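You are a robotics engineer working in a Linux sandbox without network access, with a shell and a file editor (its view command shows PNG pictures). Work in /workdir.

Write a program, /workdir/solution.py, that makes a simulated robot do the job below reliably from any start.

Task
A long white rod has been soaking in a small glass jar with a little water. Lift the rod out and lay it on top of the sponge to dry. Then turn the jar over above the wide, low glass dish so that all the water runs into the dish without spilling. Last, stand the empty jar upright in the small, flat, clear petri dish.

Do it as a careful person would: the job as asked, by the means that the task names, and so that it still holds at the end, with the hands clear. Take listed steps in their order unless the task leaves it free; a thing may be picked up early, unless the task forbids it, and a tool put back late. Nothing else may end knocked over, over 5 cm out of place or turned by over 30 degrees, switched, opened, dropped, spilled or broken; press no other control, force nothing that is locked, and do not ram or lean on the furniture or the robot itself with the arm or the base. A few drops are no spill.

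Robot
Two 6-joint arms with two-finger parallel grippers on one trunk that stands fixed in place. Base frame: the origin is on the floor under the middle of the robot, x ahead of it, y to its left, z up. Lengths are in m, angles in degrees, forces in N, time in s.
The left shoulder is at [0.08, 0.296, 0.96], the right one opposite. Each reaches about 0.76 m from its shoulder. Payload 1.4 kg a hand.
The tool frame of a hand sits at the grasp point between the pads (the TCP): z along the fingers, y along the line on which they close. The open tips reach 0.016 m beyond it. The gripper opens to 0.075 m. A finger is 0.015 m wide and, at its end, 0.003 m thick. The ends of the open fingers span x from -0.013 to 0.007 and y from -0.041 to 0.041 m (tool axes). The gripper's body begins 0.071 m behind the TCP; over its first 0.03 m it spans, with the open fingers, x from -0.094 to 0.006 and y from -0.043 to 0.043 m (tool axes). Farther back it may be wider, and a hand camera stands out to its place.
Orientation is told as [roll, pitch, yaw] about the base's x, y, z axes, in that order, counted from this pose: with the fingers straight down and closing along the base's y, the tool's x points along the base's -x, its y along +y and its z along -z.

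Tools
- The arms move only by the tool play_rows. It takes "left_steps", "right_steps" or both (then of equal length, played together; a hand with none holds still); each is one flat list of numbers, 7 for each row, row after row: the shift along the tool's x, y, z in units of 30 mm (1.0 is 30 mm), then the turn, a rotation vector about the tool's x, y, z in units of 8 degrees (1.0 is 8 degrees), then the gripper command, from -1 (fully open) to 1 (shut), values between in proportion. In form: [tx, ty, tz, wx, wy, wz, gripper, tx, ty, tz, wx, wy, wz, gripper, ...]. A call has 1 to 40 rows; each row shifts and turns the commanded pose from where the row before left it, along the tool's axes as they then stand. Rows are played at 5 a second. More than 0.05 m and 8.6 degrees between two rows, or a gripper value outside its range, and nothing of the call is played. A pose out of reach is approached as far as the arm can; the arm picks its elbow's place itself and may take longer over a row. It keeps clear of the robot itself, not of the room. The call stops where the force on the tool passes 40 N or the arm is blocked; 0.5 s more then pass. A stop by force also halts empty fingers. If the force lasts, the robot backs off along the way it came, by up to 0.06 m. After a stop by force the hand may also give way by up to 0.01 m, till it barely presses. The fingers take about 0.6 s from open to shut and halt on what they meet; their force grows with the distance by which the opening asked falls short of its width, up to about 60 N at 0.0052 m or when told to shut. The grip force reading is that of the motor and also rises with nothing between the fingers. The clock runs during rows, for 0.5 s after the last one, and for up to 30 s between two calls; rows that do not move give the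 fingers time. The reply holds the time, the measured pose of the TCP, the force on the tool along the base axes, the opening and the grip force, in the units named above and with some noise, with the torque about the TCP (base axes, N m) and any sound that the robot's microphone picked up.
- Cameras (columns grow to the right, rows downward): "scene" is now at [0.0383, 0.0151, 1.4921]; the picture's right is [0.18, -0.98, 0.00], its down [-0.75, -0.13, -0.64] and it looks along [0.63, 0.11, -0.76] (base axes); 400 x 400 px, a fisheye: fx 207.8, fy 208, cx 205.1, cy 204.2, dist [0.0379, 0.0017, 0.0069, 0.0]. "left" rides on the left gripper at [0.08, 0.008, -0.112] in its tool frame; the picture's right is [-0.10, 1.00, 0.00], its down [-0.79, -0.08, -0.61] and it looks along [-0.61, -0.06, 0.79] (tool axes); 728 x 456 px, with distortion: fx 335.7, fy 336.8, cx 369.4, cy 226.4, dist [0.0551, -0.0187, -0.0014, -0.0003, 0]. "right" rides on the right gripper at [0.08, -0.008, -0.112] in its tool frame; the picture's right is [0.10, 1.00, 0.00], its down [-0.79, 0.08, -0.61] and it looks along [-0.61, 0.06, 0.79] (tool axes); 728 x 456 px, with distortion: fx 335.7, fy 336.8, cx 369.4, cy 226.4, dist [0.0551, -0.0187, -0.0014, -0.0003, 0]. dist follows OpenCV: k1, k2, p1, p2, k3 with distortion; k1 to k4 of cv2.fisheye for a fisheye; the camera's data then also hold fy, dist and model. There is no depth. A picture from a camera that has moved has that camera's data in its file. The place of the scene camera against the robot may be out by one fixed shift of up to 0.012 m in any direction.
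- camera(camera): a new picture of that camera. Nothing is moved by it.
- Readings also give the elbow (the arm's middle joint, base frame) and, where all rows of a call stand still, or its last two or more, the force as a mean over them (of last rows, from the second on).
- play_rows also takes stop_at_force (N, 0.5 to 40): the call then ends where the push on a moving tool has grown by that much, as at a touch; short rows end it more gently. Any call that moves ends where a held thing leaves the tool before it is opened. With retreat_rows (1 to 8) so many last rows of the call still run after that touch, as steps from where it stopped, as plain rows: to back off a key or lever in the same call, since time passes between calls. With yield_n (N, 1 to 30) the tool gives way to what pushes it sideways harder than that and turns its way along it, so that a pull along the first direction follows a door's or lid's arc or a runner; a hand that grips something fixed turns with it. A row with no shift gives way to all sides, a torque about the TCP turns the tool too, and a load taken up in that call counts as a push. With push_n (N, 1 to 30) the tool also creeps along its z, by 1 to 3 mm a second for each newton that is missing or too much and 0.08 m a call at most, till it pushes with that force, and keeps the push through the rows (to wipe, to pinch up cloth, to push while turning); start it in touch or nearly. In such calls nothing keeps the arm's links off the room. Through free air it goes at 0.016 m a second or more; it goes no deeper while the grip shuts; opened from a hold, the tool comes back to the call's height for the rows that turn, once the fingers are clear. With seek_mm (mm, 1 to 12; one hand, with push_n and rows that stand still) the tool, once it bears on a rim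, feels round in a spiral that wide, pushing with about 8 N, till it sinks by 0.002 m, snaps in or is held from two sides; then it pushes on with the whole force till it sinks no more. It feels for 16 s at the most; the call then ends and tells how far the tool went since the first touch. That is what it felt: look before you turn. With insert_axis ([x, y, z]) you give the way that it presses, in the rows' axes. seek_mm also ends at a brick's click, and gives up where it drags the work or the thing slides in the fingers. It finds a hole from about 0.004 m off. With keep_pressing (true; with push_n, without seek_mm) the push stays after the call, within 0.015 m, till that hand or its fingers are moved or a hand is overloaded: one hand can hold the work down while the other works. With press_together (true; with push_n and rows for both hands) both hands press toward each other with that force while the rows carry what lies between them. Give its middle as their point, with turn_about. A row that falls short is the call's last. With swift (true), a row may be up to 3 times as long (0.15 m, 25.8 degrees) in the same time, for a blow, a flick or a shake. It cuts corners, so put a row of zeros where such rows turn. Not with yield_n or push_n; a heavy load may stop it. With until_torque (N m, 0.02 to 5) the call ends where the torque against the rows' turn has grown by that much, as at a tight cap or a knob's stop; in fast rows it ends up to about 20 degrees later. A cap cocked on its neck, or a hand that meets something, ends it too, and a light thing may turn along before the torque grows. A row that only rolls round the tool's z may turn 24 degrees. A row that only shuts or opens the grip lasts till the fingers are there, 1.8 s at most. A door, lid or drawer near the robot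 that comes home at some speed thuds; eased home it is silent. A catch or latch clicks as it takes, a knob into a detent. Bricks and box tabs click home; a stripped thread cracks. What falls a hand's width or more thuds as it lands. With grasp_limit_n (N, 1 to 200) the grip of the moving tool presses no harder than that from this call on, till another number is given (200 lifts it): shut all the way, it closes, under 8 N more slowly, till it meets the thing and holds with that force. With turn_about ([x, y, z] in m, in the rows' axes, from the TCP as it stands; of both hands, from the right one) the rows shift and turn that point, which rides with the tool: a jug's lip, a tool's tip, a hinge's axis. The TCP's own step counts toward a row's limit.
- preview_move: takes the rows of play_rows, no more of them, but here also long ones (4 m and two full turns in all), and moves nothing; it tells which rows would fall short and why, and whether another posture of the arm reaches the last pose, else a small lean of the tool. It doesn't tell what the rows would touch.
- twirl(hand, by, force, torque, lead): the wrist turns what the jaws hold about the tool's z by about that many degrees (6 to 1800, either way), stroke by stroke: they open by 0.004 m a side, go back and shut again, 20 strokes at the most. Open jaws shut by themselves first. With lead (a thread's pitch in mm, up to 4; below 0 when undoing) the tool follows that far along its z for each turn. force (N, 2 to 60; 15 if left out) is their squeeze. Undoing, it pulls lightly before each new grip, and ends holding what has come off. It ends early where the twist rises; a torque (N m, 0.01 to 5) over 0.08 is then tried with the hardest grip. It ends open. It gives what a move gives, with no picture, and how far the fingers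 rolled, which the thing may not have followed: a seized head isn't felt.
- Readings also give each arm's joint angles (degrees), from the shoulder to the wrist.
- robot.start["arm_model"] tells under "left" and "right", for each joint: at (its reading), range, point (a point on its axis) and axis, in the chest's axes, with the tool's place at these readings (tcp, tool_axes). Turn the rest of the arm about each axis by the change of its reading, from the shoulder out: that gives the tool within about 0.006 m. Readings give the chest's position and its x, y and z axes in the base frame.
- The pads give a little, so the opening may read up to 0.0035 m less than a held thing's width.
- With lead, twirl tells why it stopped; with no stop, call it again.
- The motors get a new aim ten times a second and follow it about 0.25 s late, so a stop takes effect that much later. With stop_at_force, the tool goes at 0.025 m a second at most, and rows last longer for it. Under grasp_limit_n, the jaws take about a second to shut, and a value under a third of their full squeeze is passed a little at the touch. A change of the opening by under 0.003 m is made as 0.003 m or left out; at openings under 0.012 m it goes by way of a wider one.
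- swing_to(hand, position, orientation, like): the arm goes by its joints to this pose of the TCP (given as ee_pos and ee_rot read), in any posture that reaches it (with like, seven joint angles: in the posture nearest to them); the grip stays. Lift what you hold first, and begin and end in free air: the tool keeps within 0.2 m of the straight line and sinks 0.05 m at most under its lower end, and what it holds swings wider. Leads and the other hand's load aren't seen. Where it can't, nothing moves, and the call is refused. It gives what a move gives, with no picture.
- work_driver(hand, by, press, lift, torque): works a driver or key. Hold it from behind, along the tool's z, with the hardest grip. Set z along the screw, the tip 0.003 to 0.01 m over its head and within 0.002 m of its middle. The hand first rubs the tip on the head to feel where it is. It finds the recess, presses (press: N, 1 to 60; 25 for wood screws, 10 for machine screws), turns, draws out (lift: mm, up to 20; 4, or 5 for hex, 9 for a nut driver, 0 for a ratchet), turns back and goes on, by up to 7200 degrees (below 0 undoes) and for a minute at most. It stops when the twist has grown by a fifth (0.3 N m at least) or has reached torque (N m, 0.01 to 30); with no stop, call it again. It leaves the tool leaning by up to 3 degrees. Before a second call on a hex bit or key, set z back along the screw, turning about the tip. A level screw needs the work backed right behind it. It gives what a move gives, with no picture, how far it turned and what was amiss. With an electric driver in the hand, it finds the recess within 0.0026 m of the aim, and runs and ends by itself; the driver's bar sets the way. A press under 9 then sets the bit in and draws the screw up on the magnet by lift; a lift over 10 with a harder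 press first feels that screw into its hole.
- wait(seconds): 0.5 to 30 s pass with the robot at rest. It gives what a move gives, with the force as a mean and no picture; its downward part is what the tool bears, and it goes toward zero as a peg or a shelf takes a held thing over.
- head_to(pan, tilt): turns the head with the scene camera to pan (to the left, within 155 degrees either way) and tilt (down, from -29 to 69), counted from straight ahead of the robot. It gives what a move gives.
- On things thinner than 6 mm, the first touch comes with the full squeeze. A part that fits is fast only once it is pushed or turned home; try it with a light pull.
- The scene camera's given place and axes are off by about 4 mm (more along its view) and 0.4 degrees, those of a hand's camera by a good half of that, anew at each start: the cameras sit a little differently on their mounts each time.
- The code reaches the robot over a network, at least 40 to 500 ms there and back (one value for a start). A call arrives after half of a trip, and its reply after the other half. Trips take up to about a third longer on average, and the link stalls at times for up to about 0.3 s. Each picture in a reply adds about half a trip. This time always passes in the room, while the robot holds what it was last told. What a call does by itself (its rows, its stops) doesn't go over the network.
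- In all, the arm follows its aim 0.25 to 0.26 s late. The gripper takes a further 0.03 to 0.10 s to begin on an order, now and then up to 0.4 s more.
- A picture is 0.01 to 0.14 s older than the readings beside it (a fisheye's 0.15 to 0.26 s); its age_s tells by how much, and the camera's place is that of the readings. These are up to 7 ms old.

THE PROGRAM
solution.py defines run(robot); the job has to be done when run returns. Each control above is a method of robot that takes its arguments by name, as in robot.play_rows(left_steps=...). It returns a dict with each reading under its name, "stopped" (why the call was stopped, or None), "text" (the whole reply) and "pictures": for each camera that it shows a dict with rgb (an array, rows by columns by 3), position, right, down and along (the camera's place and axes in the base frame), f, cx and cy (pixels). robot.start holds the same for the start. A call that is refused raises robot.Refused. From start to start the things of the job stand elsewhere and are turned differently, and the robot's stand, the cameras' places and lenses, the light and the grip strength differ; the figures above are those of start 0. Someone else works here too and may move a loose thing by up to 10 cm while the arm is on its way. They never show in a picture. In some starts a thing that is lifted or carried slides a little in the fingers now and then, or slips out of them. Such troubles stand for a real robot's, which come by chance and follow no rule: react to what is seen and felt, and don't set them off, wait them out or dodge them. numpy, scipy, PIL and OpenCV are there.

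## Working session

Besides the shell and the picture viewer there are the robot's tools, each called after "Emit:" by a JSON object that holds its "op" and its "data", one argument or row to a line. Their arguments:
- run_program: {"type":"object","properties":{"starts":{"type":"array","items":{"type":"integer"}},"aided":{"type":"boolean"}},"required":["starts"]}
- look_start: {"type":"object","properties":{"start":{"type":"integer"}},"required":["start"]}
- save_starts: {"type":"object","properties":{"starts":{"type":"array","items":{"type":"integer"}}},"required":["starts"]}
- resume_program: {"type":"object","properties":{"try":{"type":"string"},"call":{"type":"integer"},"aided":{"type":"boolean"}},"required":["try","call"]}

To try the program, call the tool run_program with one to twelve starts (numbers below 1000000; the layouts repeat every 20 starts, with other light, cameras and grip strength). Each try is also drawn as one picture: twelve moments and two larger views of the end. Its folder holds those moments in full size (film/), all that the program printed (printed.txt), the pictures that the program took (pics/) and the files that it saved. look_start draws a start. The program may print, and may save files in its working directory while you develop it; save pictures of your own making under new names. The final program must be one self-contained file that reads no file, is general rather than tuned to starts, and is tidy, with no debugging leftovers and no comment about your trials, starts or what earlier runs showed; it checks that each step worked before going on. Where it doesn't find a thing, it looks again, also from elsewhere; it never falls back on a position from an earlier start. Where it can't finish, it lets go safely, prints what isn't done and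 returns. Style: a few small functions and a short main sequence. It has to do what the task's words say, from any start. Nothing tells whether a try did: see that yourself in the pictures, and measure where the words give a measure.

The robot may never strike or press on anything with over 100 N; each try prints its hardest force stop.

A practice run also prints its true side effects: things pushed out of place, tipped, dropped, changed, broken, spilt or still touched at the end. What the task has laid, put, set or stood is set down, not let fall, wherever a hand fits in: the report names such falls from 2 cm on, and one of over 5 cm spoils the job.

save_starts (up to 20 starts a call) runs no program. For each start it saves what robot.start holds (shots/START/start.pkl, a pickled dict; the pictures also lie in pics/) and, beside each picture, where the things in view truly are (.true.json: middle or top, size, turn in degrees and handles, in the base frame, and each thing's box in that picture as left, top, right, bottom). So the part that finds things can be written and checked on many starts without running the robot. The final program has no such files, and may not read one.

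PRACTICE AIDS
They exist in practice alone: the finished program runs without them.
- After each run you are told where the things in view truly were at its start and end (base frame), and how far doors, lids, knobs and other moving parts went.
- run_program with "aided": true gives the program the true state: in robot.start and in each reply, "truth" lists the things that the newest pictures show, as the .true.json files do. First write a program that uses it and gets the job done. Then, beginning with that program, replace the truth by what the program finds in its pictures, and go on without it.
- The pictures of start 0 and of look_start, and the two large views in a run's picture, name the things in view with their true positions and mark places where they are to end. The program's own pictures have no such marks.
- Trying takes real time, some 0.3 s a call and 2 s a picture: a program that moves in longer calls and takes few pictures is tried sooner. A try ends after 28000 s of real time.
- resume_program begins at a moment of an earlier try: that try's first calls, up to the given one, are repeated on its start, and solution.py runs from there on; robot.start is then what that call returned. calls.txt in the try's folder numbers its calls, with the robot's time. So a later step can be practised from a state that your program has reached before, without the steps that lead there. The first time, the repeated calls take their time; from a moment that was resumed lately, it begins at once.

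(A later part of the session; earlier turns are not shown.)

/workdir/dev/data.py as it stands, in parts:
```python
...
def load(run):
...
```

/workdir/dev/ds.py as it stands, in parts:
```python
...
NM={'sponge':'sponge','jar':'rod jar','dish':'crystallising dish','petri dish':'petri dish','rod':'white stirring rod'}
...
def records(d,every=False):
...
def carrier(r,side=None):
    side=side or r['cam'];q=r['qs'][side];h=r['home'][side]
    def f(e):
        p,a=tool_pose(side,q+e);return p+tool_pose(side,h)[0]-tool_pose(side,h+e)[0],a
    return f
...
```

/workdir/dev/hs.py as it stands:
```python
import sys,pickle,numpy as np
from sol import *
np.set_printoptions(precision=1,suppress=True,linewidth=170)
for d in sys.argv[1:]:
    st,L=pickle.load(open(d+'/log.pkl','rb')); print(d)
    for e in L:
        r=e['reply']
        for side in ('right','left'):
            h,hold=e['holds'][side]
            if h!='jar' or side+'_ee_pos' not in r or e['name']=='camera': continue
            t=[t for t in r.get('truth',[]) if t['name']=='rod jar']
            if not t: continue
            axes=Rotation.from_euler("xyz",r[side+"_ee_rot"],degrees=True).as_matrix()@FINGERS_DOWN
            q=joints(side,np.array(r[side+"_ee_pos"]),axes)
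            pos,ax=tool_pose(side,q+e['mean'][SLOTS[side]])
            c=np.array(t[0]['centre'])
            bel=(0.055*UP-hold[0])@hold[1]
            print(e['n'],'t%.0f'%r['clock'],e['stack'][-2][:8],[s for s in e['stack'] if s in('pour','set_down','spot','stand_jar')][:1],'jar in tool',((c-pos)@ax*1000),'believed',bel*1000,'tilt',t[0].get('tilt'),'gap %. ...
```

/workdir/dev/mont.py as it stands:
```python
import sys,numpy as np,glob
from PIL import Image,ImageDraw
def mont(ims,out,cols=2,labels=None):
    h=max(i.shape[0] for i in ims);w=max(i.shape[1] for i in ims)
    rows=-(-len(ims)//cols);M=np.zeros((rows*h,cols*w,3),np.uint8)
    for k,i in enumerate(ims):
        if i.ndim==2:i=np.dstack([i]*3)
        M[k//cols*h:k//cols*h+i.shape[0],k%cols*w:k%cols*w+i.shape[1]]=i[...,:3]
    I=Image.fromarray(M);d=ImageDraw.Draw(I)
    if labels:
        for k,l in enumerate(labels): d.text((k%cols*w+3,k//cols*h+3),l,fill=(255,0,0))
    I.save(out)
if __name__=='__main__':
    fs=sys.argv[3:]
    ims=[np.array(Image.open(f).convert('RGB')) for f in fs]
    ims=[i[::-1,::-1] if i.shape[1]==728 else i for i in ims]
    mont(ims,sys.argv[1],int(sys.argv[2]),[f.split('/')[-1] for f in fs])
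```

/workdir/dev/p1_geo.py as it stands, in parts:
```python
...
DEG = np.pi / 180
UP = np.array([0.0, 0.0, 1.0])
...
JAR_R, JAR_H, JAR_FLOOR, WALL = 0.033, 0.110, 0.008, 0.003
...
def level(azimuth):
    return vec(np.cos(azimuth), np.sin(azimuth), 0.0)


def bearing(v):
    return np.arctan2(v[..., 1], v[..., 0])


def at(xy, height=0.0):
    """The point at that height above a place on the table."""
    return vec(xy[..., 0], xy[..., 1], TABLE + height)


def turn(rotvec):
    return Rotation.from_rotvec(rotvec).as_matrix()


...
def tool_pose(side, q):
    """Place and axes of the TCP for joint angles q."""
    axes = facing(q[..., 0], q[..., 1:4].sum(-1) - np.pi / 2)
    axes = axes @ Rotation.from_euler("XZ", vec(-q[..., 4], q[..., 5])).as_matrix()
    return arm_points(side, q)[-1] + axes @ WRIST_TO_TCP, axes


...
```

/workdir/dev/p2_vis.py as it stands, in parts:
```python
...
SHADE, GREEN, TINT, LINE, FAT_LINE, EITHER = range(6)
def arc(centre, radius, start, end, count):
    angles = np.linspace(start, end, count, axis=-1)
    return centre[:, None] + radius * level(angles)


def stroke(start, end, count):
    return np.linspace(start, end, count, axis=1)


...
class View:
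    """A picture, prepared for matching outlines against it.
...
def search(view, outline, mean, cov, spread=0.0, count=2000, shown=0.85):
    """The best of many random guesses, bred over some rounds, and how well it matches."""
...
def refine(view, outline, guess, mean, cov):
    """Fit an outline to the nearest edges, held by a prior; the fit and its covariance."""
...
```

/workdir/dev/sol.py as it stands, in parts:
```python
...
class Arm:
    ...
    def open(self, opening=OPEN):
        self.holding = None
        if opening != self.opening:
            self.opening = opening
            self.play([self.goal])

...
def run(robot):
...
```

```bash
cd /workdir/dev; cat > gm.py <<'E'
import sys
from ds import *
from mont import mont
ims=[];lab=[]
want={'030_start2':[64,68,182,201],'030_start5':[79,90]}
for d,ns in want.items():
    for r in records('../runs/'+d):
        if r['n'] in ns: ims.append(r['pic']['rgb'][::-1,::-1][:,130:600]);lab.append('%s %d'%(d,r['n']))
mont(ims,'/tmp/a.png',3,lab)
E
python3 gm.py; python3 hs.py ../runs/030_start5 | cut -c1-150
```

```text
../runs/030_start5
62 t139 empty_ja [] jar in tool [-0.1 -9.5 11.4] believed [13.1  0.6  5.3] tilt 1 gap 62.6 F 51.1
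63 t141 empty_ja [] jar in tool [ 1.2 -9.  12. ] believed [13.1  0.6  5.3] tilt 1 gap 62.6 F 51.0
64 t146 empty_ja ['pour'] jar in tool [ 10.9 -11.5  13.5] believed [13.1  0.6  5.3] tilt 12 gap 62.3 F 50.7
66 t149 empty_ja ['spot'] jar in tool [  9.9 -12.4  13.3] believed [13.1  0.6  5.3] tilt 8 gap 62.3 F 50.7
69 t154 empty_ja ['spot'] jar in tool [ 8.3 -9.  12.9] believed [13.1  0.6  5.3] tilt 8 gap 62.3 F 50.5
72 t159 empty_ja ['spot'] jar in tool [ 11.1 -12.6  12.5] believed [13.1  0.6  5.3] tilt 7 gap 62.3 F 51.0
75 t163 empty_ja ['spot'] jar in tool [ 12.8 -14.3  11. ] believed [13.1  0.6  5.3] tilt 9 gap 62.3 F 50.5
78 t169 empty_ja ['pour'] jar in tool [14.6 -9.  14.8] believed [13.1  0.6  5.3] tilt 13 gap 62.3 F 50.5
80 t175 empty_ja ['pour'] jar in tool [29.8 -6.6 19.3] believed [18.   0.6  9.2] tilt 45 gap 62.3 F 50.8
81 t177 empty_ja ['pour'] jar in tool [27.9 -8.  18. ] believed [18.   0.6  9.2] tilt 43 gap 62.3 F 50.8
82 t178 empty_ja ['pour'] jar in tool [31.  -6.5 17.9] believed [18.   0.6  9.2] tilt 46 gap 62.3 F 50.4
83 t186 empty_ja ['pour'] jar in tool [33.4  4.1 21.2] believed [18.   0.6  9.2] tilt 95 gap 62.3 F 50.3
84 t190 empty_ja ['pour'] jar in tool [30.5  7.4 15.8] believed [18.   0.6  9.2] tilt 136 gap 62.3 F 50.2
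85 t193 empty_ja ['pour'] jar in tool [30.6  7.1 15.8] believed [18.   0.6  9.2] tilt 136 gap 62.3 F 50.6
86 t201 empty_ja ['pour'] jar in tool [23.2 -8.7 20.4] believed [18.   0.6  9.2] tilt 11 gap 62.3 F 50.2
87 t206 put_jar_ ['spot'] jar in tool [17.7 -3.9 23.7] believed [18.   0.6  9.2] tilt 11 gap 62.3 F 50.2
91 t211 put_jar_ ['stand_jar'] jar in tool [19.1 -5.6 25.2] believed [18.6  0.6  9.3] tilt 0 gap 62.3 F 50.6
92 t213 put_jar_ ['stand_jar'] jar in tool [18.3 -5.3 24.9] believed [18.6  0.6  9.3] tilt 1 gap 62.3 F 50.7
94 t217 put_jar_ ['stand_jar'] jar in tool [18.2 -5.9 26. ] believed [18.6  0.6  9.3] tilt 0 gap 62.3 F 50.3
95 t218 put_jar_ ['stand_jar'] jar in tool [17.4 -5.4 25.9] believed [18.6  0.6  9.3] tilt 1 gap 62.3 F 50.5
98 t222 put_jar_ ['stand_jar'] jar in tool [18.8 -5.4 27.6] believed [19.   0.5  8.7] tilt 0 gap 62.3 F 50.3
99 t225 put_jar_ ['set_down'] jar in tool [18.6 -6.2 27.5] believed [19.   0.5  8.7] tilt 2 gap 62.3 F 50.3
100 t227 put_jar_ ['set_down'] jar in tool [22.2 -5.4 27.6] believed [19.   0.5  8.7] tilt 2 gap 62.3 F 50.2
```

View /tmp/a.png

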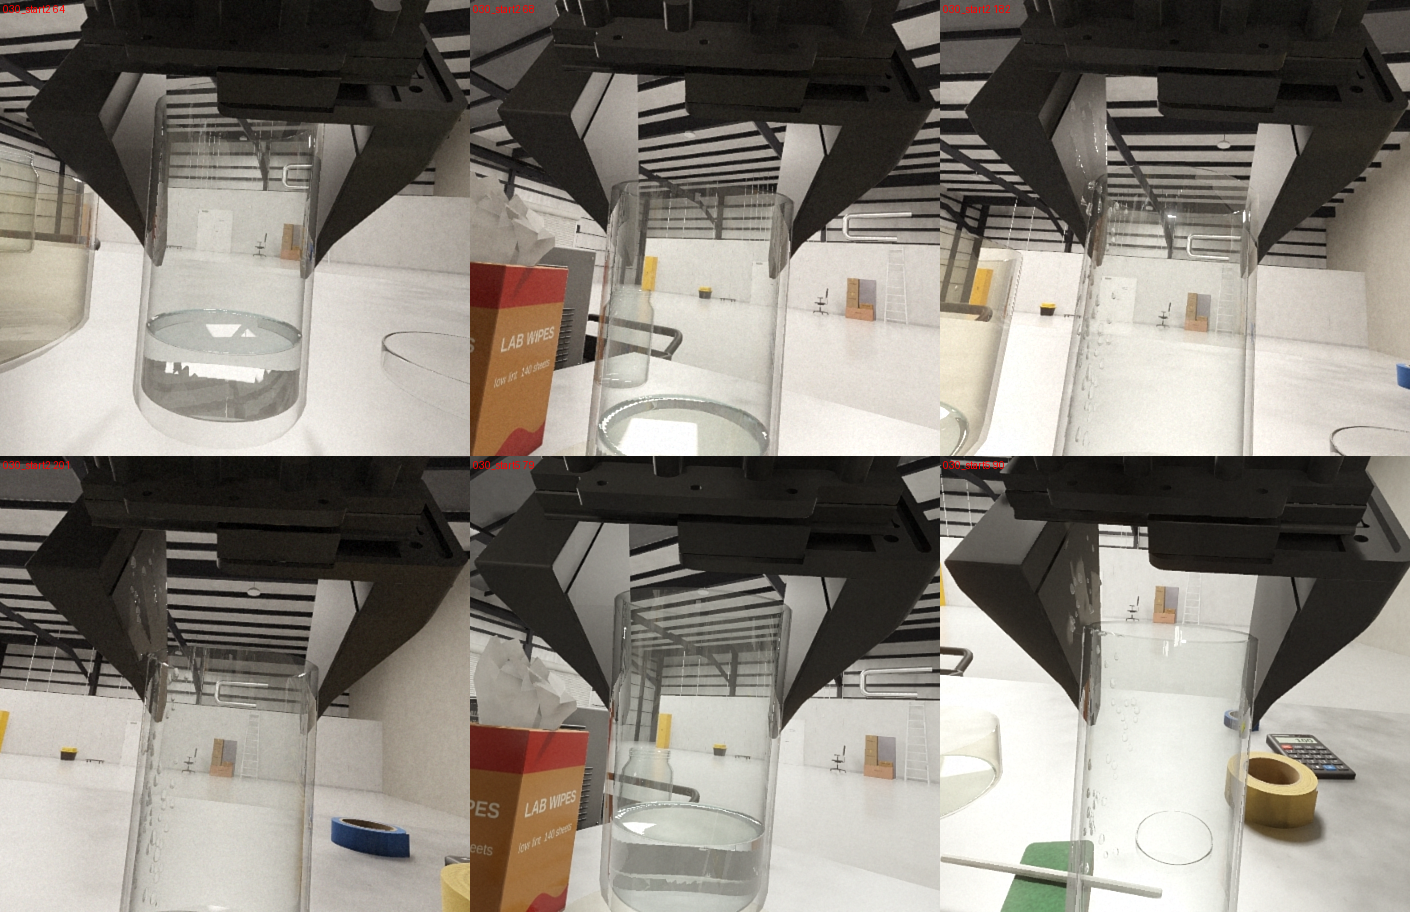

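```bash
cd /workdir/dev; cat > hs2.py <<'E'
"""true height of the hold along the jar, call by call"""
import sys
from ds import *
np.set_printoptions(precision=1,suppress=True,linewidth=170)
def truehold(r,side,pin):
    n=min((k for k in pin),key=lambda k:abs(k-r['n']))
    return n
for d in sys.argv[1:]:
    pin=pickle.load(open(d+'/pin.pkl','rb'));R=list(records(d,True));cam={r['n']:r['cam'] for r in R if r['cam']}
    row=[]
    for r in R:
        for side in('left','right'):
            h,hold=r['holds'][side]
            if not h or r['name']=='camera' or side+'_ee_pos' not in r['reply']: continue
            t=[t for t in r['reply'].get('truth',[]) if t['name']==NM[h]]
            if not t: continue
            k=min((k for k in pin if cam[k]==side),key=lambda k:abs(k-r['n']))
            p,a=carrier(r,side)(pin[k][0]);fr=a@hold[1].T
            v=(p-np.array(t[0]['centre']))@fr
            row.append('%d:%.0f%s'%(r['n'],(v[2]+.055 if h=='jar' else v[0])*1000,'' if h=='rod' else '(%.1f)'%(r['gap'][side]*1e3)))
    print(d[-11:],' '.join(row))
E
python3 hs2.py ../runs/029_* ../runs/030_*
```

```text
/029_start0 35:-73 37:-72 39:-72 40:-71 41:-71 43:-71 63:65(62.6) 64:66(62.6) 65:67(62.6) 68:65(62.6) 69:65(62.6) 70:64(62.6) 71:61(62.6) 72:63(62.6) 73:70(62.6) 74:66(62.6) 78:66(62.6) 79:67(62.6) 80:65(62.6) 81:65(62.6) 84:66(62.6) 87:65(62.6) 88:65(62.6) 89:65(62.6) 90:66(62.6) 91:64(62.6)
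/029_start1 31:-80 33:-80 35:-81 36:-80 37:-80 38:-80 39:-79 41:-80 42:-79 63:68(62.6) 64:68(62.6) 65:70(62.6) 68:64(62.6) 69:61(62.6) 70:57(62.6) 71:57(62.6) 72:72(62.6) 73:67(62.6) 77:69(62.6) 78:69(62.6) 79:69(62.6) 80:69(62.6) 83:66(62.6) 86:65(62.6) 87:65(62.6) 88:66(62.6) 89:64(62.6)
/029_start2 36:-87 38:-81 40:-83 41:-83 42:-83 43:-79 44:-80 46:-80 47:-80 48:-79 49:-79 50:-78 72:64(62.4) 73:64(62.4) 74:65(62.4) 77:67(62.4) 78:67(62.4) 79:66(62.3) 80:60(62.3) 81:60(62.3) 82:69(62.3) 83:68(62.3) 84:68(62.3) 85:75(62.3) 86:75(62.3) 87:75(62.3) 88:74(62.3) 114:95(62.3) 115:95(62.3) 116:201(0.0) 137:96(62.5) 138:97(62.5) 139:96(62.5) 143:102(62.3) 144:102(62.3) 145:101(62.3) 146:101(62.3) 147:101(62.3) 148:94(62.3) 149:94(62.3) 150:94(62.3) 151:94(62.3) 152:94(62.3) 155:96(62.3) 158:94(62.3) 162:104(62.3) 163:105(62.3) 164:105(62.3) 165:104(62.3) 166:106(62.3) 167:96(62.3) 168:96(62.3) 169:96(62.3) 170:95(62.3) 173:97(62.3) 174:96(62.3) 175:97(62.3) 176:96(62.3) 177:96(62.3) 180:95(62.3) 181:96(62.3) 182:95(62.3) 183:95(62.3) 184:95(62.3) 185:95(62.3) 186:100(62.3) 187:100(62.3)
/029_start3 34:-73 36:-78 39:-78 42:-79 45:-78 48:-79 51:-79 54:-78 57:-79 59:-80 60:-79 61:-78 62:-78 63:-78 64:-78
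030_start10 35:-67 37:-74 39:-75 40:-75 41:-74 43:-74 63:63(62.5) 64:63(62.5) 65:65(62.5) 67:69(62.5) 70:65(62.5) 72:61(62.5) 73:65(62.5) 74:64(62.5) 75:64(62.5) 76:68(62.5) 77:69(62.5) 81:68(62.5) 83:65(62.5) 84:65(62.5) 85:65(62.5) 88:65(62.5) 89:65(62.5) 90:65(62.5) 91:64(62.5)
030_start17 38:-76 40:-70 42:-73 45:-75 46:-75 47:-76 48:-69 49:-69 50:-69 52:-69 53:-70 54:-70 76:77(62.9) 77:76(62.9) 78:75(62.9) 80:72(62.9) 83:69(62.9) 86:70(62.9) 89:70(62.9) 92:76(62.9) 94:78(62.9) 95:75(62.7) 96:66(62.7) 97:66(62.7) 98:82(62.7) 99:72(62.7) 103:77(62.7) 105:73(62.7) 108:71(62.7) 109:72(62.7) 110:71(62.7)
/030_start2 35:-85 37:-80 39:-81 40:-82 41:-79 43:-80 65:63(62.4) 66:95(61.6) 67:94(61.4) 69:90(61.4) 72:98(60.8) 74:100(60.8) 75:98(60.1) 76:91(60.1) 77:91(60.1) 78:100(59.0) 79:99(58.2) 80:99(58.2) 81:98(58.2) 82:99(58.2) 83:100(58.2) 84:100(58.2) 85:98(58.2) 86:97(58.2) 133:92(62.7) 134:93(62.7) 135:91(62.7) 136:92(62.7) 137:93(62.7) 138:98(62.7) 158:95(63.6) 159:95(63.6) 160:92(63.6) 161:94(63.6) 162:95(63.6) 163:101(63.6) 183:95(62.7) 184:95(62.7) 185:92(62.7) 189:101(62.3) 191:94(62.3) 194:101(62.3) 195:104(62.3) 197:93(62.3) 200:109(62.3) 202:107(62.3) 203:107(62.3) 204:108(62.3) 205:107(62.3) 206:105(62.3)
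/030_start3 33:-73 35:-78 37:-81 38:-82 39:-79 40:-78 42:-79 43:-79 66:69(64.8) 67:69(64.8) 68:66(64.8) 70:62(64.8) 73:66(64.8) 76:66(64.8) 79:69(64.8) 81:69(64.8) 82:67(64.8) 83:64(64.8) 84:64(64.8) 85:69(64.8) 86:69(64.8) 87:73(64.8) 88:72(64.8) 89:72(64.8) 90:70(64.8) 91:70(64.8) 123:98(62.6) 124:97(62.6) 125:98(62.6) 129:97(62.6) 131:98(62.6) 134:97(62.6) 135:96(62.6) 136:96(62.6) 138:98(62.6) 141:97(62.6) 143:96(62.6) 144:96(62.6) 145:96(62.6) 146:95(62.6)
/030_start5 32:-74 34:-75 36:-73 37:-73 38:-73 40:-73 62:70(62.6) 63:71(62.6) 64:76(62.3) 66:75(62.3) 69:72(62.3) 72:75(62.3) 75:73(62.3) 78:75(62.3) 80:81(62.3) 81:79(62.3) 82:81(62.3) 83:77(62.3) 84:75(62.3) 85:76(62.3) 86:88(62.3) 87:85(62.3) 91:85(62.3) 92:84(62.3) 94:84(62.3) 95:84(62.3) 98:85(62.3) 99:84(62.3) 100:82(62.3)
/030_start8 36:-78 38:-73 40:-76 41:-74 43:-74 66:68(62.4) 67:71(62.4) 68:68(62.4) 70:64(62.4) 73:62(62.4) 76:65(62.4) 79:63(62.4) 82:69(62.4) 84:70(62.4) 85:68(62.4) 86:63(62.4) 87:63(62.4) 88:72(62.4) 89:69(62.4) 93:69(62.4) 95:70(62.4) 98:70(62.4) 99:69(62.4) 100:68(62.4) 257:86(61.6) 258:86(61.6) 259:69(61.6) 263:71(61.6) 265:70(61.6) 268:71(61.6) 269:71(61.6) 270:71(61.6) 271:70(61.6) 298:65(62.4) 299:65(62.4) 300:54(62.4) 303:54(62.4) 307:57(62.4) 309:57(62.4) 312:57(62.4) 313:58(62.4) 314:57(62.4) 315:58(62.4) 316:57(62.4) 317:56(62.4)
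```

```bash
cd /workdir/dev; cat > gd.py <<'E'
"""data set: pictures with the jar in the hand, and its true height"""
import sys
from ds import *
out=[]
for d in sorted(glob.glob('../runs/029_*')+glob.glob('../runs/03*')):
    try: pin=pickle.load(open(d+'/pin.pkl','rb'))
    except OSError: continue
    for r in records(d):
        side=r['cam']
        if side!='scene' and r['holds'][side][0]=='jar':
            hold=r['holds'][side][1];p,a=carrier(r)(pin[r['n']][0]);fr=a@hold[1].T
            v=(p-np.array(r['T']['jar']['centre']))@fr+.055*UP
            out.append(dict(run=d[8:],n=r['n'],side=side,pic=r['pic'],q=r['q'],hold=hold,true=v,stack=r['stack'],gap=r['gap'][side]))
pickle.dump(out,open('gd.pkl','wb'));print(len(out))
from mont import mont
sel=[o for o in out if o['true'][2]>.072 or o['n']%7==0]
print(len(sel))
mont([o['pic']['rgb'][::-1,::-1][70:270,250:470] for o in sel],'/tmp/a.png',9,['%s %d %.0f'%(o['run'][-2:],o['n'],o['true'][2]*1e3) for o in sel])
E
python3 gd.py
```

```text
117
56
```

View /tmp/a.png

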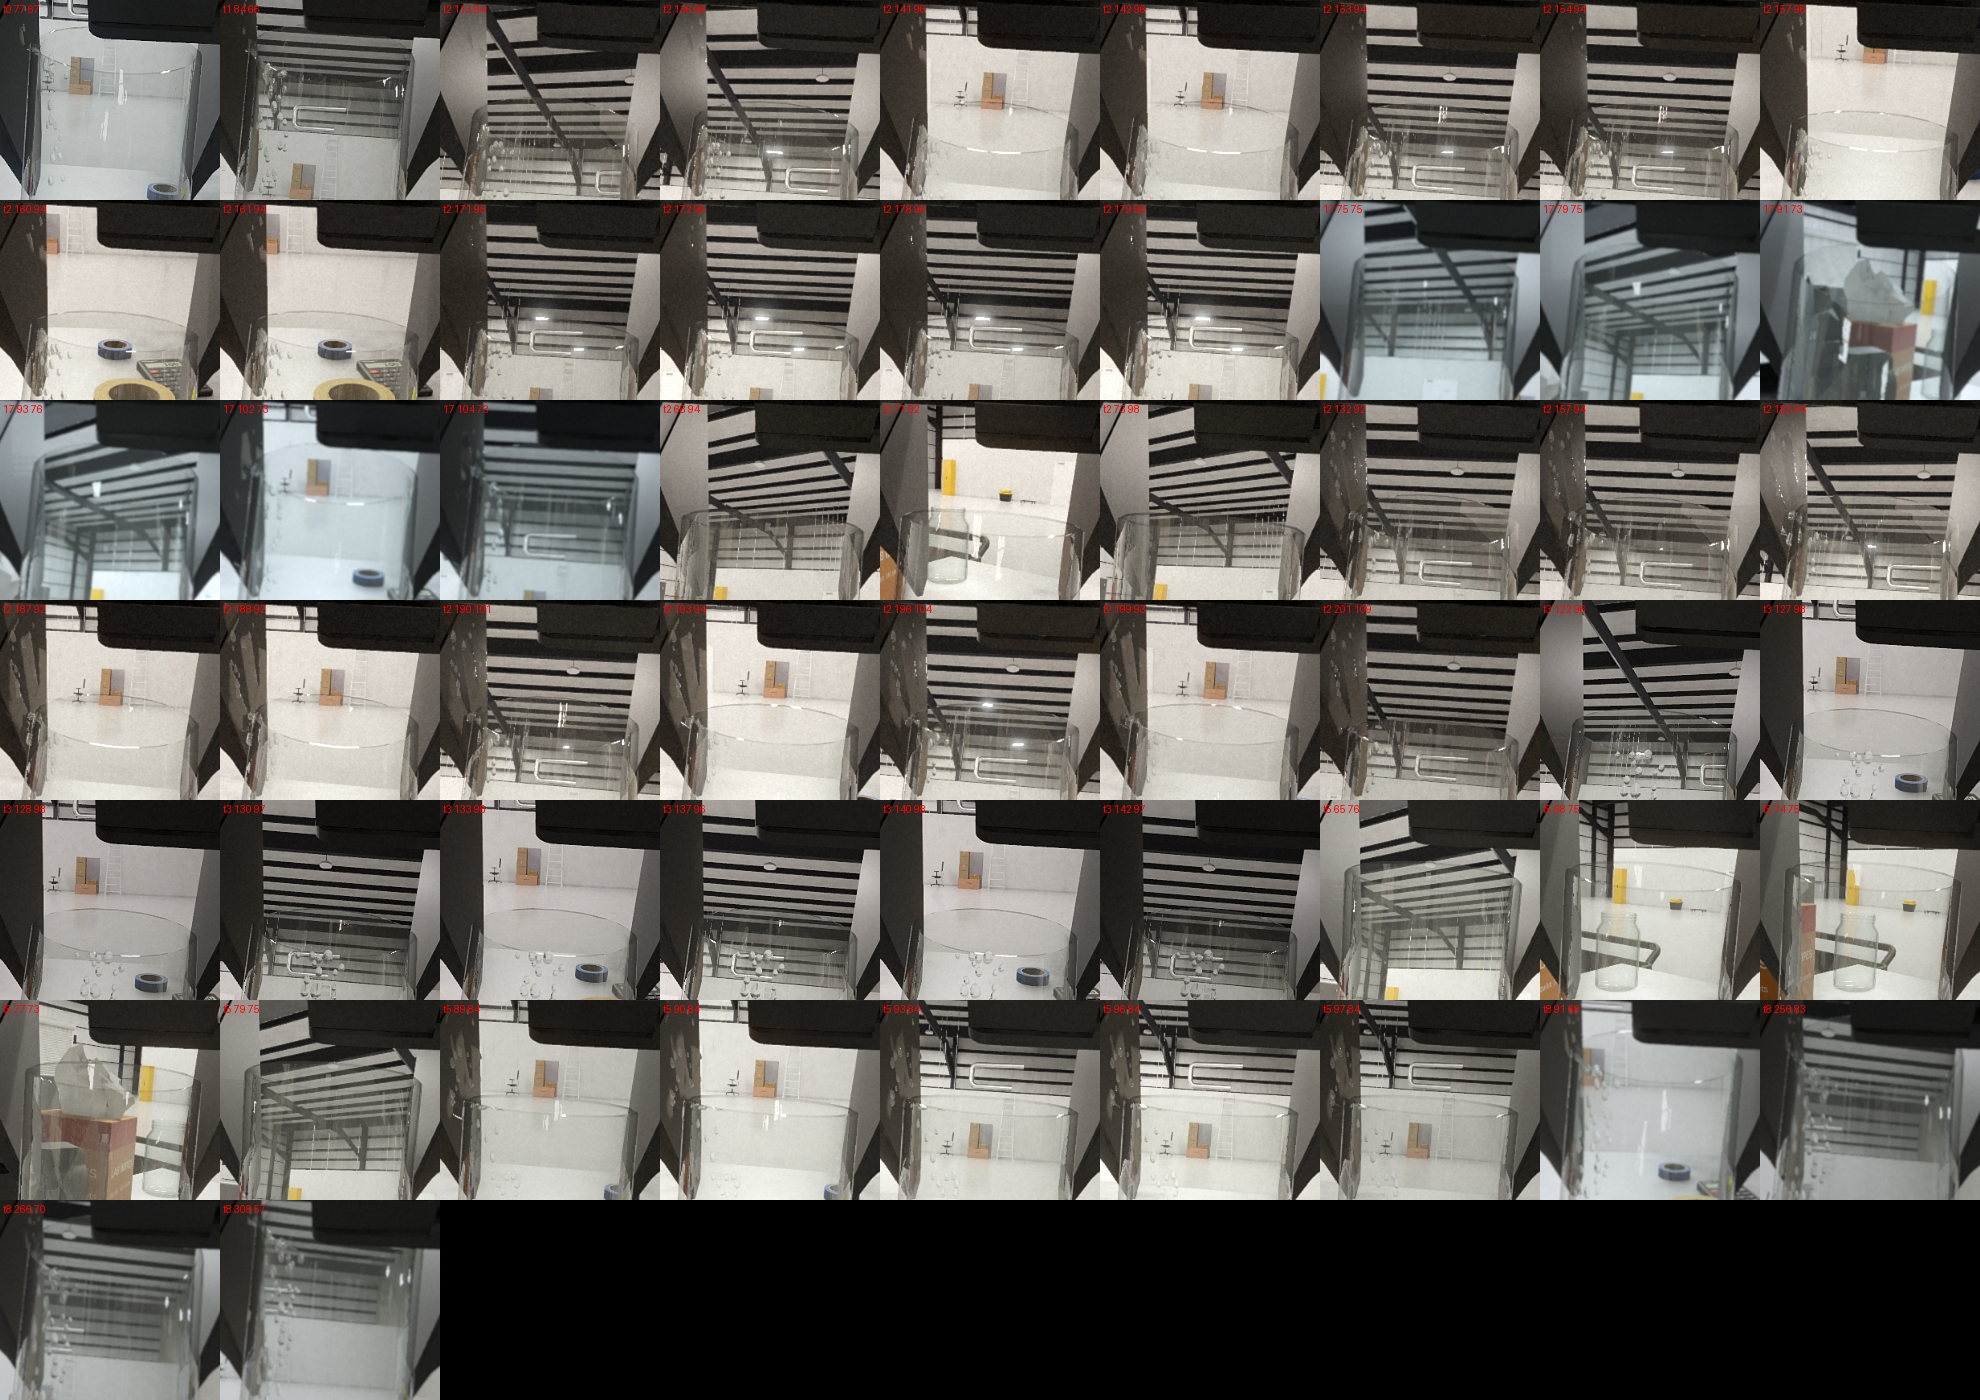

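```bash
cd /workdir/dev; cat > gt3.py <<'E'
import sys,pickle
from ds import *
from mont import mont
from multiprocessing import Pool
np.set_printoptions(precision=1,suppress=True,linewidth=170)
D=pickle.load(open('gd.pkl','rb'))
def walls(top):
    def o(place,eye):
        foot=at(place);near=bearing(eye-foot);out=[]
        for radius in (JAR_R,JAR_R-WALL):
            half=np.arccos(radius/np.linalg.norm((eye-foot)[:,:2],axis=1))
            right,left=foot+radius*level(near+half),foot+radius*level(near-half)
            low,high=max(top-.062,.012)*UP,(top-.004)*UP
            out+=[(stroke(right+low,right+high,15),SHADE),(stroke(left+high,left+low,15),SHADE)]
        return out
    return o
def ends(place,eye):
    near=bearing(eye-at(place))
    return [(arc(at(place,z),JAR_R-WALL,near-1.1,near+1.1,13),SHADE) for z in (0,JAR_FLOOR)]+[(arc(at(place,JAR_H),r,near+a-1,near+a+1,13),LINE) for a,r in((0,JAR_R-.001),(np.pi,JAR_R-.001))]
def job(run):
    rows=[];ims=[];hold=None;last=-99
    for o in [o for o in D if o['run']==run]:
        if abs(o['hold'][0][1])<1e-9: hold=o['hold']
        v=View(o['side'],o['pic'],lambda e:tool_pose(o['side'],o['q']+e));S=[]
        for k,(outline,mean,sig) in enumerate(((walls(hold[0][2]),0,[.002,.002,1e-5,.7*DEG,3*DEG,.1*DEG]),(ends,0.008,[.0007,.0003,.014,.1*DEG,.7*DEG,.1*DEG]))):
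            v.carrier=partial(nudged,(at(np.zeros(2))+hold[0],hold[1]))
            m=np.zeros(8);m[2]=mean;cov=np.diag(sig+[1e-5]*2)**2
            g,s=search(v,outline,m,cov,shown=1);g=refine(v,outline,g,m,cov)[0];S.append((s,(hold[0][2]+g[2])*1e3))
            if s>(.35,.25)[k]: hold=hold[0]+g[:3],turn(g[3:6])@hold[1]
        rows.append('%s %d %-8s walls %.2f ends %.2f z %.0f | true %.0f hold %s p%.1f r%.1f'%(run[2:3]+run[9:],o['n'],[s for s in o['stack'] if s in('spot','pour','take_jar','stand_jar')][0][:6],S[0][0],*S[1],o['true'][2]*1e3,hold[0]*1e3,np.degrees(-np.arcsin(hold[1][2,2])),np.degrees(np.arcsin(hold[1][2,1]))))
    return rows
if __name__=='__main__':
    with Pool(2) as p:
        for rows in p.map(job,sorted({o['run'] for o in D}),1): print('\n'.join(rows))
E
time python3 gt3.py
```

```text
90 62 take_j   walls 0.83 ends 0.30 z 66 | true 64 hold [ 2.8  0.1 66. ] p39.8 r-0.1
90 67 pour     walls 0.57 ends 0.43 z 65 | true 67 hold [ 4.1  0.3 64.6] p39.8 r-0.1
90 76 spot     walls 0.69 ends 0.37 z 65 | true 66 hold [ 3.8  0.4 65. ] p40.6 r-0.2
90 77 stand_   walls 0.70 ends 0.38 z 65 | true 67 hold [ 3.8  0.4 65. ] p40.6 r-0.2
90 82 stand_   walls 0.78 ends 0.29 z 65 | true 65 hold [ 3.9  0.7 65.2] p40.3 r0.0
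90 83 stand_   walls 0.78 ends 0.31 z 65 | true 65 hold [ 3.9  0.6 65.2] p40.3 r0.0
90 85 stand_   walls 0.77 ends 0.38 z 65 | true 66 hold [ 3.9  0.5 65.2] p40.4 r0.0
90 86 stand_   walls 0.76 ends 0.40 z 65 | true 66 hold [ 3.8  0.5 65.2] p40.4 r0.1
91 62 take_j   walls 0.81 ends 0.24 z 48 | true 66 hold [ 3.3 -2.8 62.8] p34.4 r-0.0
91 67 pour     walls 0.72 ends 0.29 z 62 | true 66 hold [ 2.7 -3.2 61.6] p35.1 r-0.1
91 75 spot     walls 0.64 ends 0.41 z 66 | true 67 hold [ 3.7 -2.5 65.5] p34.6 r-0.1
91 76 stand_   walls 0.69 ends 0.40 z 66 | true 67 hold [ 3.6 -2.4 65.6] p34.7 r-0.2
91 81 stand_   walls 0.61 ends 0.19 z 17 | true 69 hold [-1.7 -4.3 65.6] p37.8 r-0.8
91 82 stand_   walls 0.64 ends 0.18 z 17 | true 65 hold [-2.1 -4.2 65.6] p37.9 r-1.1
91 84 stand_   walls 0.64 ends 0.11 z 93 | true 66 hold [-2.1 -4.1 65.6] p38.0 r-1.2
91 85 stand_   walls 0.63 ends 0.07 z 93 | true 66 hold [-2.1 -4.1 65.6] p38.0 r-1.2
92 71 take_j   walls 0.80 ends 0.45 z 63 | true 63 hold [ 1.8  1.5 63. ] p37.3 r0.1
92 76 pour     walls 0.61 ends 0.53 z 63 | true 65 hold [ 2.7  2.  63.2] p37.6 r0.1
92 113 take_j   walls 0.77 ends -0.01 z 105 | true 94 hold [ 4.5  1.8 93.3] p25.0 r-0.4
92 136 take_j   walls 0.82 ends -0.06 z 116 | true 96 hold [ 3.9  2.5 93.3] p25.3 r-0.2
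92 141 spot     walls 0.70 ends 0.05 z 95 | true 96 hold [ 3.6  2.2 93.3] p25.2 r-0.2
92 142 stand_   walls 0.71 ends 0.06 z 95 | true 96 hold [ 3.6  2.3 93.3] p25.1 r-0.2
92 153 stand_   walls 0.83 ends 0.05 z 105 | true 94 hold [ 4.5  2.4 93.3] p26.3 r-0.2
92 154 stand_   walls 0.83 ends 0.03 z 106 | true 94 hold [ 4.7  2.4 93.3] p26.5 r-0.2
92 157 spot     walls 0.72 ends 0.19 z 96 | true 96 hold [ 3.7  2.1 93.3] p28.3 r0.1
92 160 spot     walls 0.67 ends 0.21 z 96 | true 94 hold [ 3.8  2.4 93.3] p27.2 r-0.1
92 161 stand_   walls 0.69 ends 0.04 z 98 | true 94 hold [ 3.1  2.6 93.3] p24.9 r-0.7
92 171 stand_   walls 0.82 ends 0.02 z 90 | true 95 hold [ 4.   2.  93.3] p31.4 r-0.0
92 172 stand_   walls 0.85 ends 0.01 z 91 | true 95 hold [ 4.4  1.9 93.3] p31.9 r0.1
92 178 stand_   walls 0.84 ends 0.04 z 89 | true 96 hold [ 4.6  2.1 93.3] p32.2 r0.1
92 179 stand_   walls 0.85 ends 0.04 z 100 | true 96 hold [ 4.7  2.1 93.3] p32.3 r0.1
010 62 take_j   walls 0.82 ends 0.45 z 64 | true 62 hold [ 3.4  1.1 64. ] p34.2 r-0.2
010 66 pour     walls 0.69 ends 0.20 z 64 | true 65 hold [ 3.7  1.1 64. ] p34.4 r-0.1
010 69 spot     walls 0.60 ends 0.51 z 64 | true 69 hold [ 4.   1.2 64.1] p34.4 r-0.1
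010 71 pour     walls 0.71 ends 0.21 z 64 | true 65 hold [ 3.5  1.4 64.1] p34.2 r-0.2
010 79 spot     walls 0.78 ends 0.31 z 64 | true 69 hold [ 3.2  1.3 64.1] p34.7 r0.0
010 80 stand_   walls 0.79 ends 0.26 z 64 | true 69 hold [ 3.3  1.3 64.1] p34.8 r0.1
010 82 stand_   walls 0.85 ends 0.25 z 64 | true 66 hold [ 3.4  1.5 64.1] p34.3 r-0.2
010 86 stand_   walls 0.87 ends 0.25 z 64 | true 65 hold [ 3.2  1.5 64.1] p34.4 r-0.3
010 87 stand_   walls 0.87 ends 0.26 z 64 | true 65 hold [ 3.2  1.5 64. ] p34.1 r-0.3
017 75 take_j   walls 0.79 ends 0.18 z 59 | true 75 hold [ 3.5 -0.9 72.9] p28.8 r0.3
017 79 pour     walls 0.58 ends 0.08 z 50 | true 75 hold [ 1.2  0.2 72.9] p33.2 r0.5
017 82 spot     walls 0.60 ends 0.12 z 44 | true 72 hold [ 2.6 -0.5 72.9] p28.6 r-0.0
017 85 spot     walls 0.76 ends 0.10 z 39 | true 69 hold [ 4.  -0.7 72.9] p29.4 r-0.0
017 88 spot     walls 0.69 ends 0.08 z 41 | true 70 hold [ 5.9 -1.3 72.9] p31.8 r0.6
017 91 spot     walls 0.62 ends 0.05 z 64 | true 73 hold [ 6.3 -1.3 72.9] p34.3 r0.9
017 93 pour     walls 0.57 ends 0.09 z 57 | true 76 hold [ 2.6  0.3 72.9] p38.7 r1.1
017 101 spot     walls 0.61 ends 0.12 z 65 | true 72 hold [ 5.  -0.3 72.9] p30.8 r-0.2
017 102 stand_   walls 0.67 ends 0.12 z 64 | true 73 hold [ 5.4 -0.1 72.9] p31.1 r-0.4
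017 104 stand_   walls 0.62 ends 0.05 z 90 | true 73 hold [ 4.6 -0.5 72.9] p28.1 r0.5
017 106 stand_   walls 0.63 ends 0.02 z 92 | true 72 hold [ 1.4 -1.4 72.9] p30.3 r-0.1
017 107 stand_   walls 0.66 ends 0.02 z 92 | true 72 hold [ 1.3 -1.4 72.9] p30.2 r-0.2
02 64 take_j   walls 0.83 ends 0.49 z 61 | true 62 hold [ 3.4  1.6 61.2] p37.1 r0.2
02 68 pour     walls 0.62 ends 0.13 z 25 | true 94 hold [ 6.9  2.7 61.2] p36.9 r0.0
02 71 spot     walls 0.66 ends 0.15 z 94 | true 92 hold [11.2  1.8 61.2] p34.9 r-0.3
02 73 pour     walls 0.69 ends 0.10 z 52 | true 98 hold [14.9  1.2 61.2] p38.0 r-0.2
02 132 take_j   walls 0.80 ends 0.01 z 113 | true 92 hold [ 2.1  2.2 91.3] p25.8 r-0.2
02 157 take_j   walls 0.78 ends -0.00 z 103 | true 94 hold [ 3.1  1.9 91.3] p25.4 r-0.1
02 182 take_j   walls 0.81 ends -0.01 z 88 | true 94 hold [ 3.9  2.4 91.3] p25.5 r-0.2
02 187 spot     walls 0.70 ends 0.05 z 92 | true 92 hold [ 3.1  2.2 91.3] p25.0 r-0.2
02 188 stand_   walls 0.69 ends 0.03 z 92 | true 92 hold [ 3.1  2.2 91.3] p25.1 r-0.2
02 190 stand_   walls 0.82 ends 0.01 z 102 | true 101 hold [ 4.5  2.2 91.3] p26.5 r-0.1
02 193 spot     walls 0.73 ends 0.20 z 93 | true 94 hold [ 3.8  2.2 91.3] p29.6 r0.1
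02 196 stand_   walls 0.83 ends 0.07 z 110 | true 104 hold [ 4.   2.  91.3] p30.1 r0.0
02 199 spot     walls 0.73 ends 0.25 z 93 | true 93 hold [ 3.7  2.1 91.3] p29.7 r0.1
02 201 stand_   walls 0.83 ends 0.09 z 113 | true 109 hold [ 5.   2.1 91.3] p31.4 r0.2
03 65 take_j   walls 0.58 ends 0.41 z 67 | true 67 hold [ 4.4  1.5 66.5] p33.8 r0.2
03 69 pour     walls 0.78 ends 0.38 z 67 | true 66 hold [ 5.1  1.6 66.8] p34.5 r0.3
03 72 spot     walls 0.80 ends 0.50 z 67 | true 65 hold [ 4.   1.5 67.2] p34.5 r0.2
03 75 spot     walls 0.53 ends 0.28 z 66 | true 65 hold [ 6.5  2.  66.3] p31.9 r0.7
03 78 spot     walls 0.58 ends 0.50 z 67 | true 66 hold [ 4.4  1.5 67.4] p34.3 r0.4
03 80 pour     walls 0.78 ends 0.39 z 67 | true 69 hold [ 4.6  1.3 66.9] p34.8 r0.5
03 122 take_j   walls 0.78 ends 0.00 z 108 | true 96 hold [ 3.6  1.2 97.3] p25.8 r-0.2
03 127 spot     walls 0.49 ends 0.16 z 97 | true 98 hold [ 3.1  1.1 97.3] p25.1 r-0.2
03 128 stand_   walls 0.50 ends 0.16 z 96 | true 98 hold [ 2.5  0.9 97.3] p24.4 r-0.0
03 130 stand_   walls 0.65 ends 0.02 z 100 | true 97 hold [ 3.6  1.  97.3] p25.7 r-0.1
03 133 spot     walls 0.47 ends 0.08 z 96 | true 98 hold [ 2.3  0.9 97.3] p24.8 r0.1
03 137 stand_   walls 0.65 ends 0.06 z 96 | true 96 hold [ 3.5  1.4 97.3] p25.2 r0.1
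03 140 spot     walls 0.52 ends 0.12 z 96 | true 98 hold [ 2.5  0.7 97.3] p25.0 r0.1
03 142 stand_   walls 0.65 ends 0.04 z 97 | true 97 hold [ 3.4  1.1 97.3] p25.4 r0.1
05 61 take_j   walls 0.81 ends 0.21 z 68 | true 69 hold [ 4.2 -0.6 67.4] p39.7 r0.1
05 65 pour     walls 0.62 ends 0.14 z 45 | true 76 hold [ 4.6 -0.4 67.4] p41.7 r0.0
05 68 spot     walls 0.69 ends 0.28 z 75 | true 75 hold [ 5.4 -0.4 74.6] p41.9 r-0.1
05 71 spot     walls 0.84 ends 0.45 z 74 | true 72 hold [ 6.1 -0.4 74.3] p42.5 r0.1
05 74 spot     walls 0.60 ends 0.30 z 74 | true 75 hold [ 6.2 -0.9 74.1] p42.9 r0.1
05 77 spot     walls 0.71 ends 0.09 z 60 | true 73 hold [ 2.6  0.3 74.1] p47.0 r0.7
05 79 pour     walls 0.58 ends 0.12 z 48 | true 75 hold [ 2.3  0.1 74.1] p45.1 r0.3
05 89 spot     walls 0.72 ends 0.26 z 85 | true 84 hold [ 5.3 -0.6 84.7] p41.1 r0.0
05 90 stand_   walls 0.73 ends 0.22 z 85 | true 84 hold [ 5.2 -0.6 84.7] p41.3 r-0.0
05 93 stand_   walls 0.80 ends 0.32 z 85 | true 84 hold [ 6.  -0.8 84.6] p41.1 r-0.1
05 96 stand_   walls 0.85 ends 0.30 z 85 | true 84 hold [ 6.  -0.5 84.9] p40.9 r-0.1
05 97 stand_   walls 0.86 ends 0.02 z 64 | true 84 hold [ 6.  -0.4 84.9] p41.2 r-0.1
08 65 take_j   walls 0.81 ends 0.23 z 48 | true 67 hold [ 4.7  0.8 67.6] p37.1 r0.1
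08 69 pour     walls 0.65 ends 0.18 z 68 | true 68 hold [ 5.3  1.3 67.6] p37.5 r0.1
08 72 spot     walls 0.81 ends 0.39 z 67 | true 64 hold [ 5.4  1.2 67.5] p36.3 r0.1
08 75 spot     walls 0.85 ends 0.29 z 68 | true 62 hold [ 5.   1.  67.5] p36.5 r0.1
08 78 spot     walls 0.70 ends 0.35 z 68 | true 65 hold [ 4.2  0.9 68.2] p36.3 r0.0
08 81 spot     walls 0.71 ends 0.17 z 59 | true 67 hold [ 6.5  0.7 68.2] p39.3 r0.7
08 83 pour     walls 0.66 ends 0.27 z 68 | true 69 hold [ 5.3  1.1 68.1] p37.4 r0.1
08 91 spot     walls 0.73 ends 0.16 z 67 | true 68 hold [ 6.3  1.2 68.1] p39.1 r-0.3
08 92 stand_   walls 0.74 ends 0.10 z 58 | true 67 hold [ 7.2  1.5 68.1] p40.3 r-0.6
08 94 stand_   walls 0.66 ends 0.08 z 58 | true 69 hold [ 6.9  1.7 68.1] p39.2 r-0.4
08 96 stand_   walls 0.70 ends 0.15 z 87 | true 70 hold [ 2.8  0.2 68.1] p41.0 r-0.6
08 97 stand_   walls 0.70 ends 0.11 z 87 | true 70 hold [ 2.2  0.2 68.1] p40.1 r-0.6
08 256 take_j   walls 0.67 ends -0.02 z 83 | true 83 hold [ 6.8 -0.4 62.8] p30.2 r0.6
08 261 spot     walls 0.59 ends 0.12 z 13 | true 69 hold [ 7.4 -0.3 62.8] p31.0 r0.3
08 262 stand_   walls 0.60 ends 0.02 z 63 | true 69 hold [ 7.8 -0.3 62.8] p31.5 r0.3
08 264 stand_   walls 0.62 ends 0.13 z 27 | true 71 hold [11.6  0.9 62.8] p29.0 r1.2
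08 266 stand_   walls 0.66 ends 0.03 z 102 | true 70 hold [ 8.  -0.3 62.8] p31.2 r0.8
08 267 stand_   walls 0.67 ends 0.15 z 27 | true 70 hold [ 7.7 -0.3 62.8] p30.8 r0.7
08 297 take_j   walls 0.65 ends 0.26 z 56 | true 64 hold [-0.3 -0.3 56.1] p36.8 r-0.3
08 302 spot     walls 0.62 ends 0.20 z 56 | true 54 hold [ 0.5 -0.2 56.1] p38.3 r-0.8
08 305 spot     walls 0.78 ends 0.40 z 54 | true 54 hold [ 3.6  1.  54. ] p36.0 r-0.5
08 306 stand_   walls 0.79 ends 0.33 z 54 | true 54 hold [ 3.6  0.9 53.9] p36.1 r-0.5
08 308 stand_   walls 0.62 ends 0.26 z 54 | true 57 hold [ 4.   1.  54.4] p34.8 r0.1
08 310 stand_   walls 0.68 ends 0.34 z 54 | true 57 hold [ 4.8  1.2 53.7] p35.6 r0.0
08 311 stand_   walls 0.68 ends 0.36 z 53 | true 57 hold [ 5.3  1.1 53.3] p36.2 r-0.2
real	0m30.970s
user	0m51.767s
sys	0m0.291s
```

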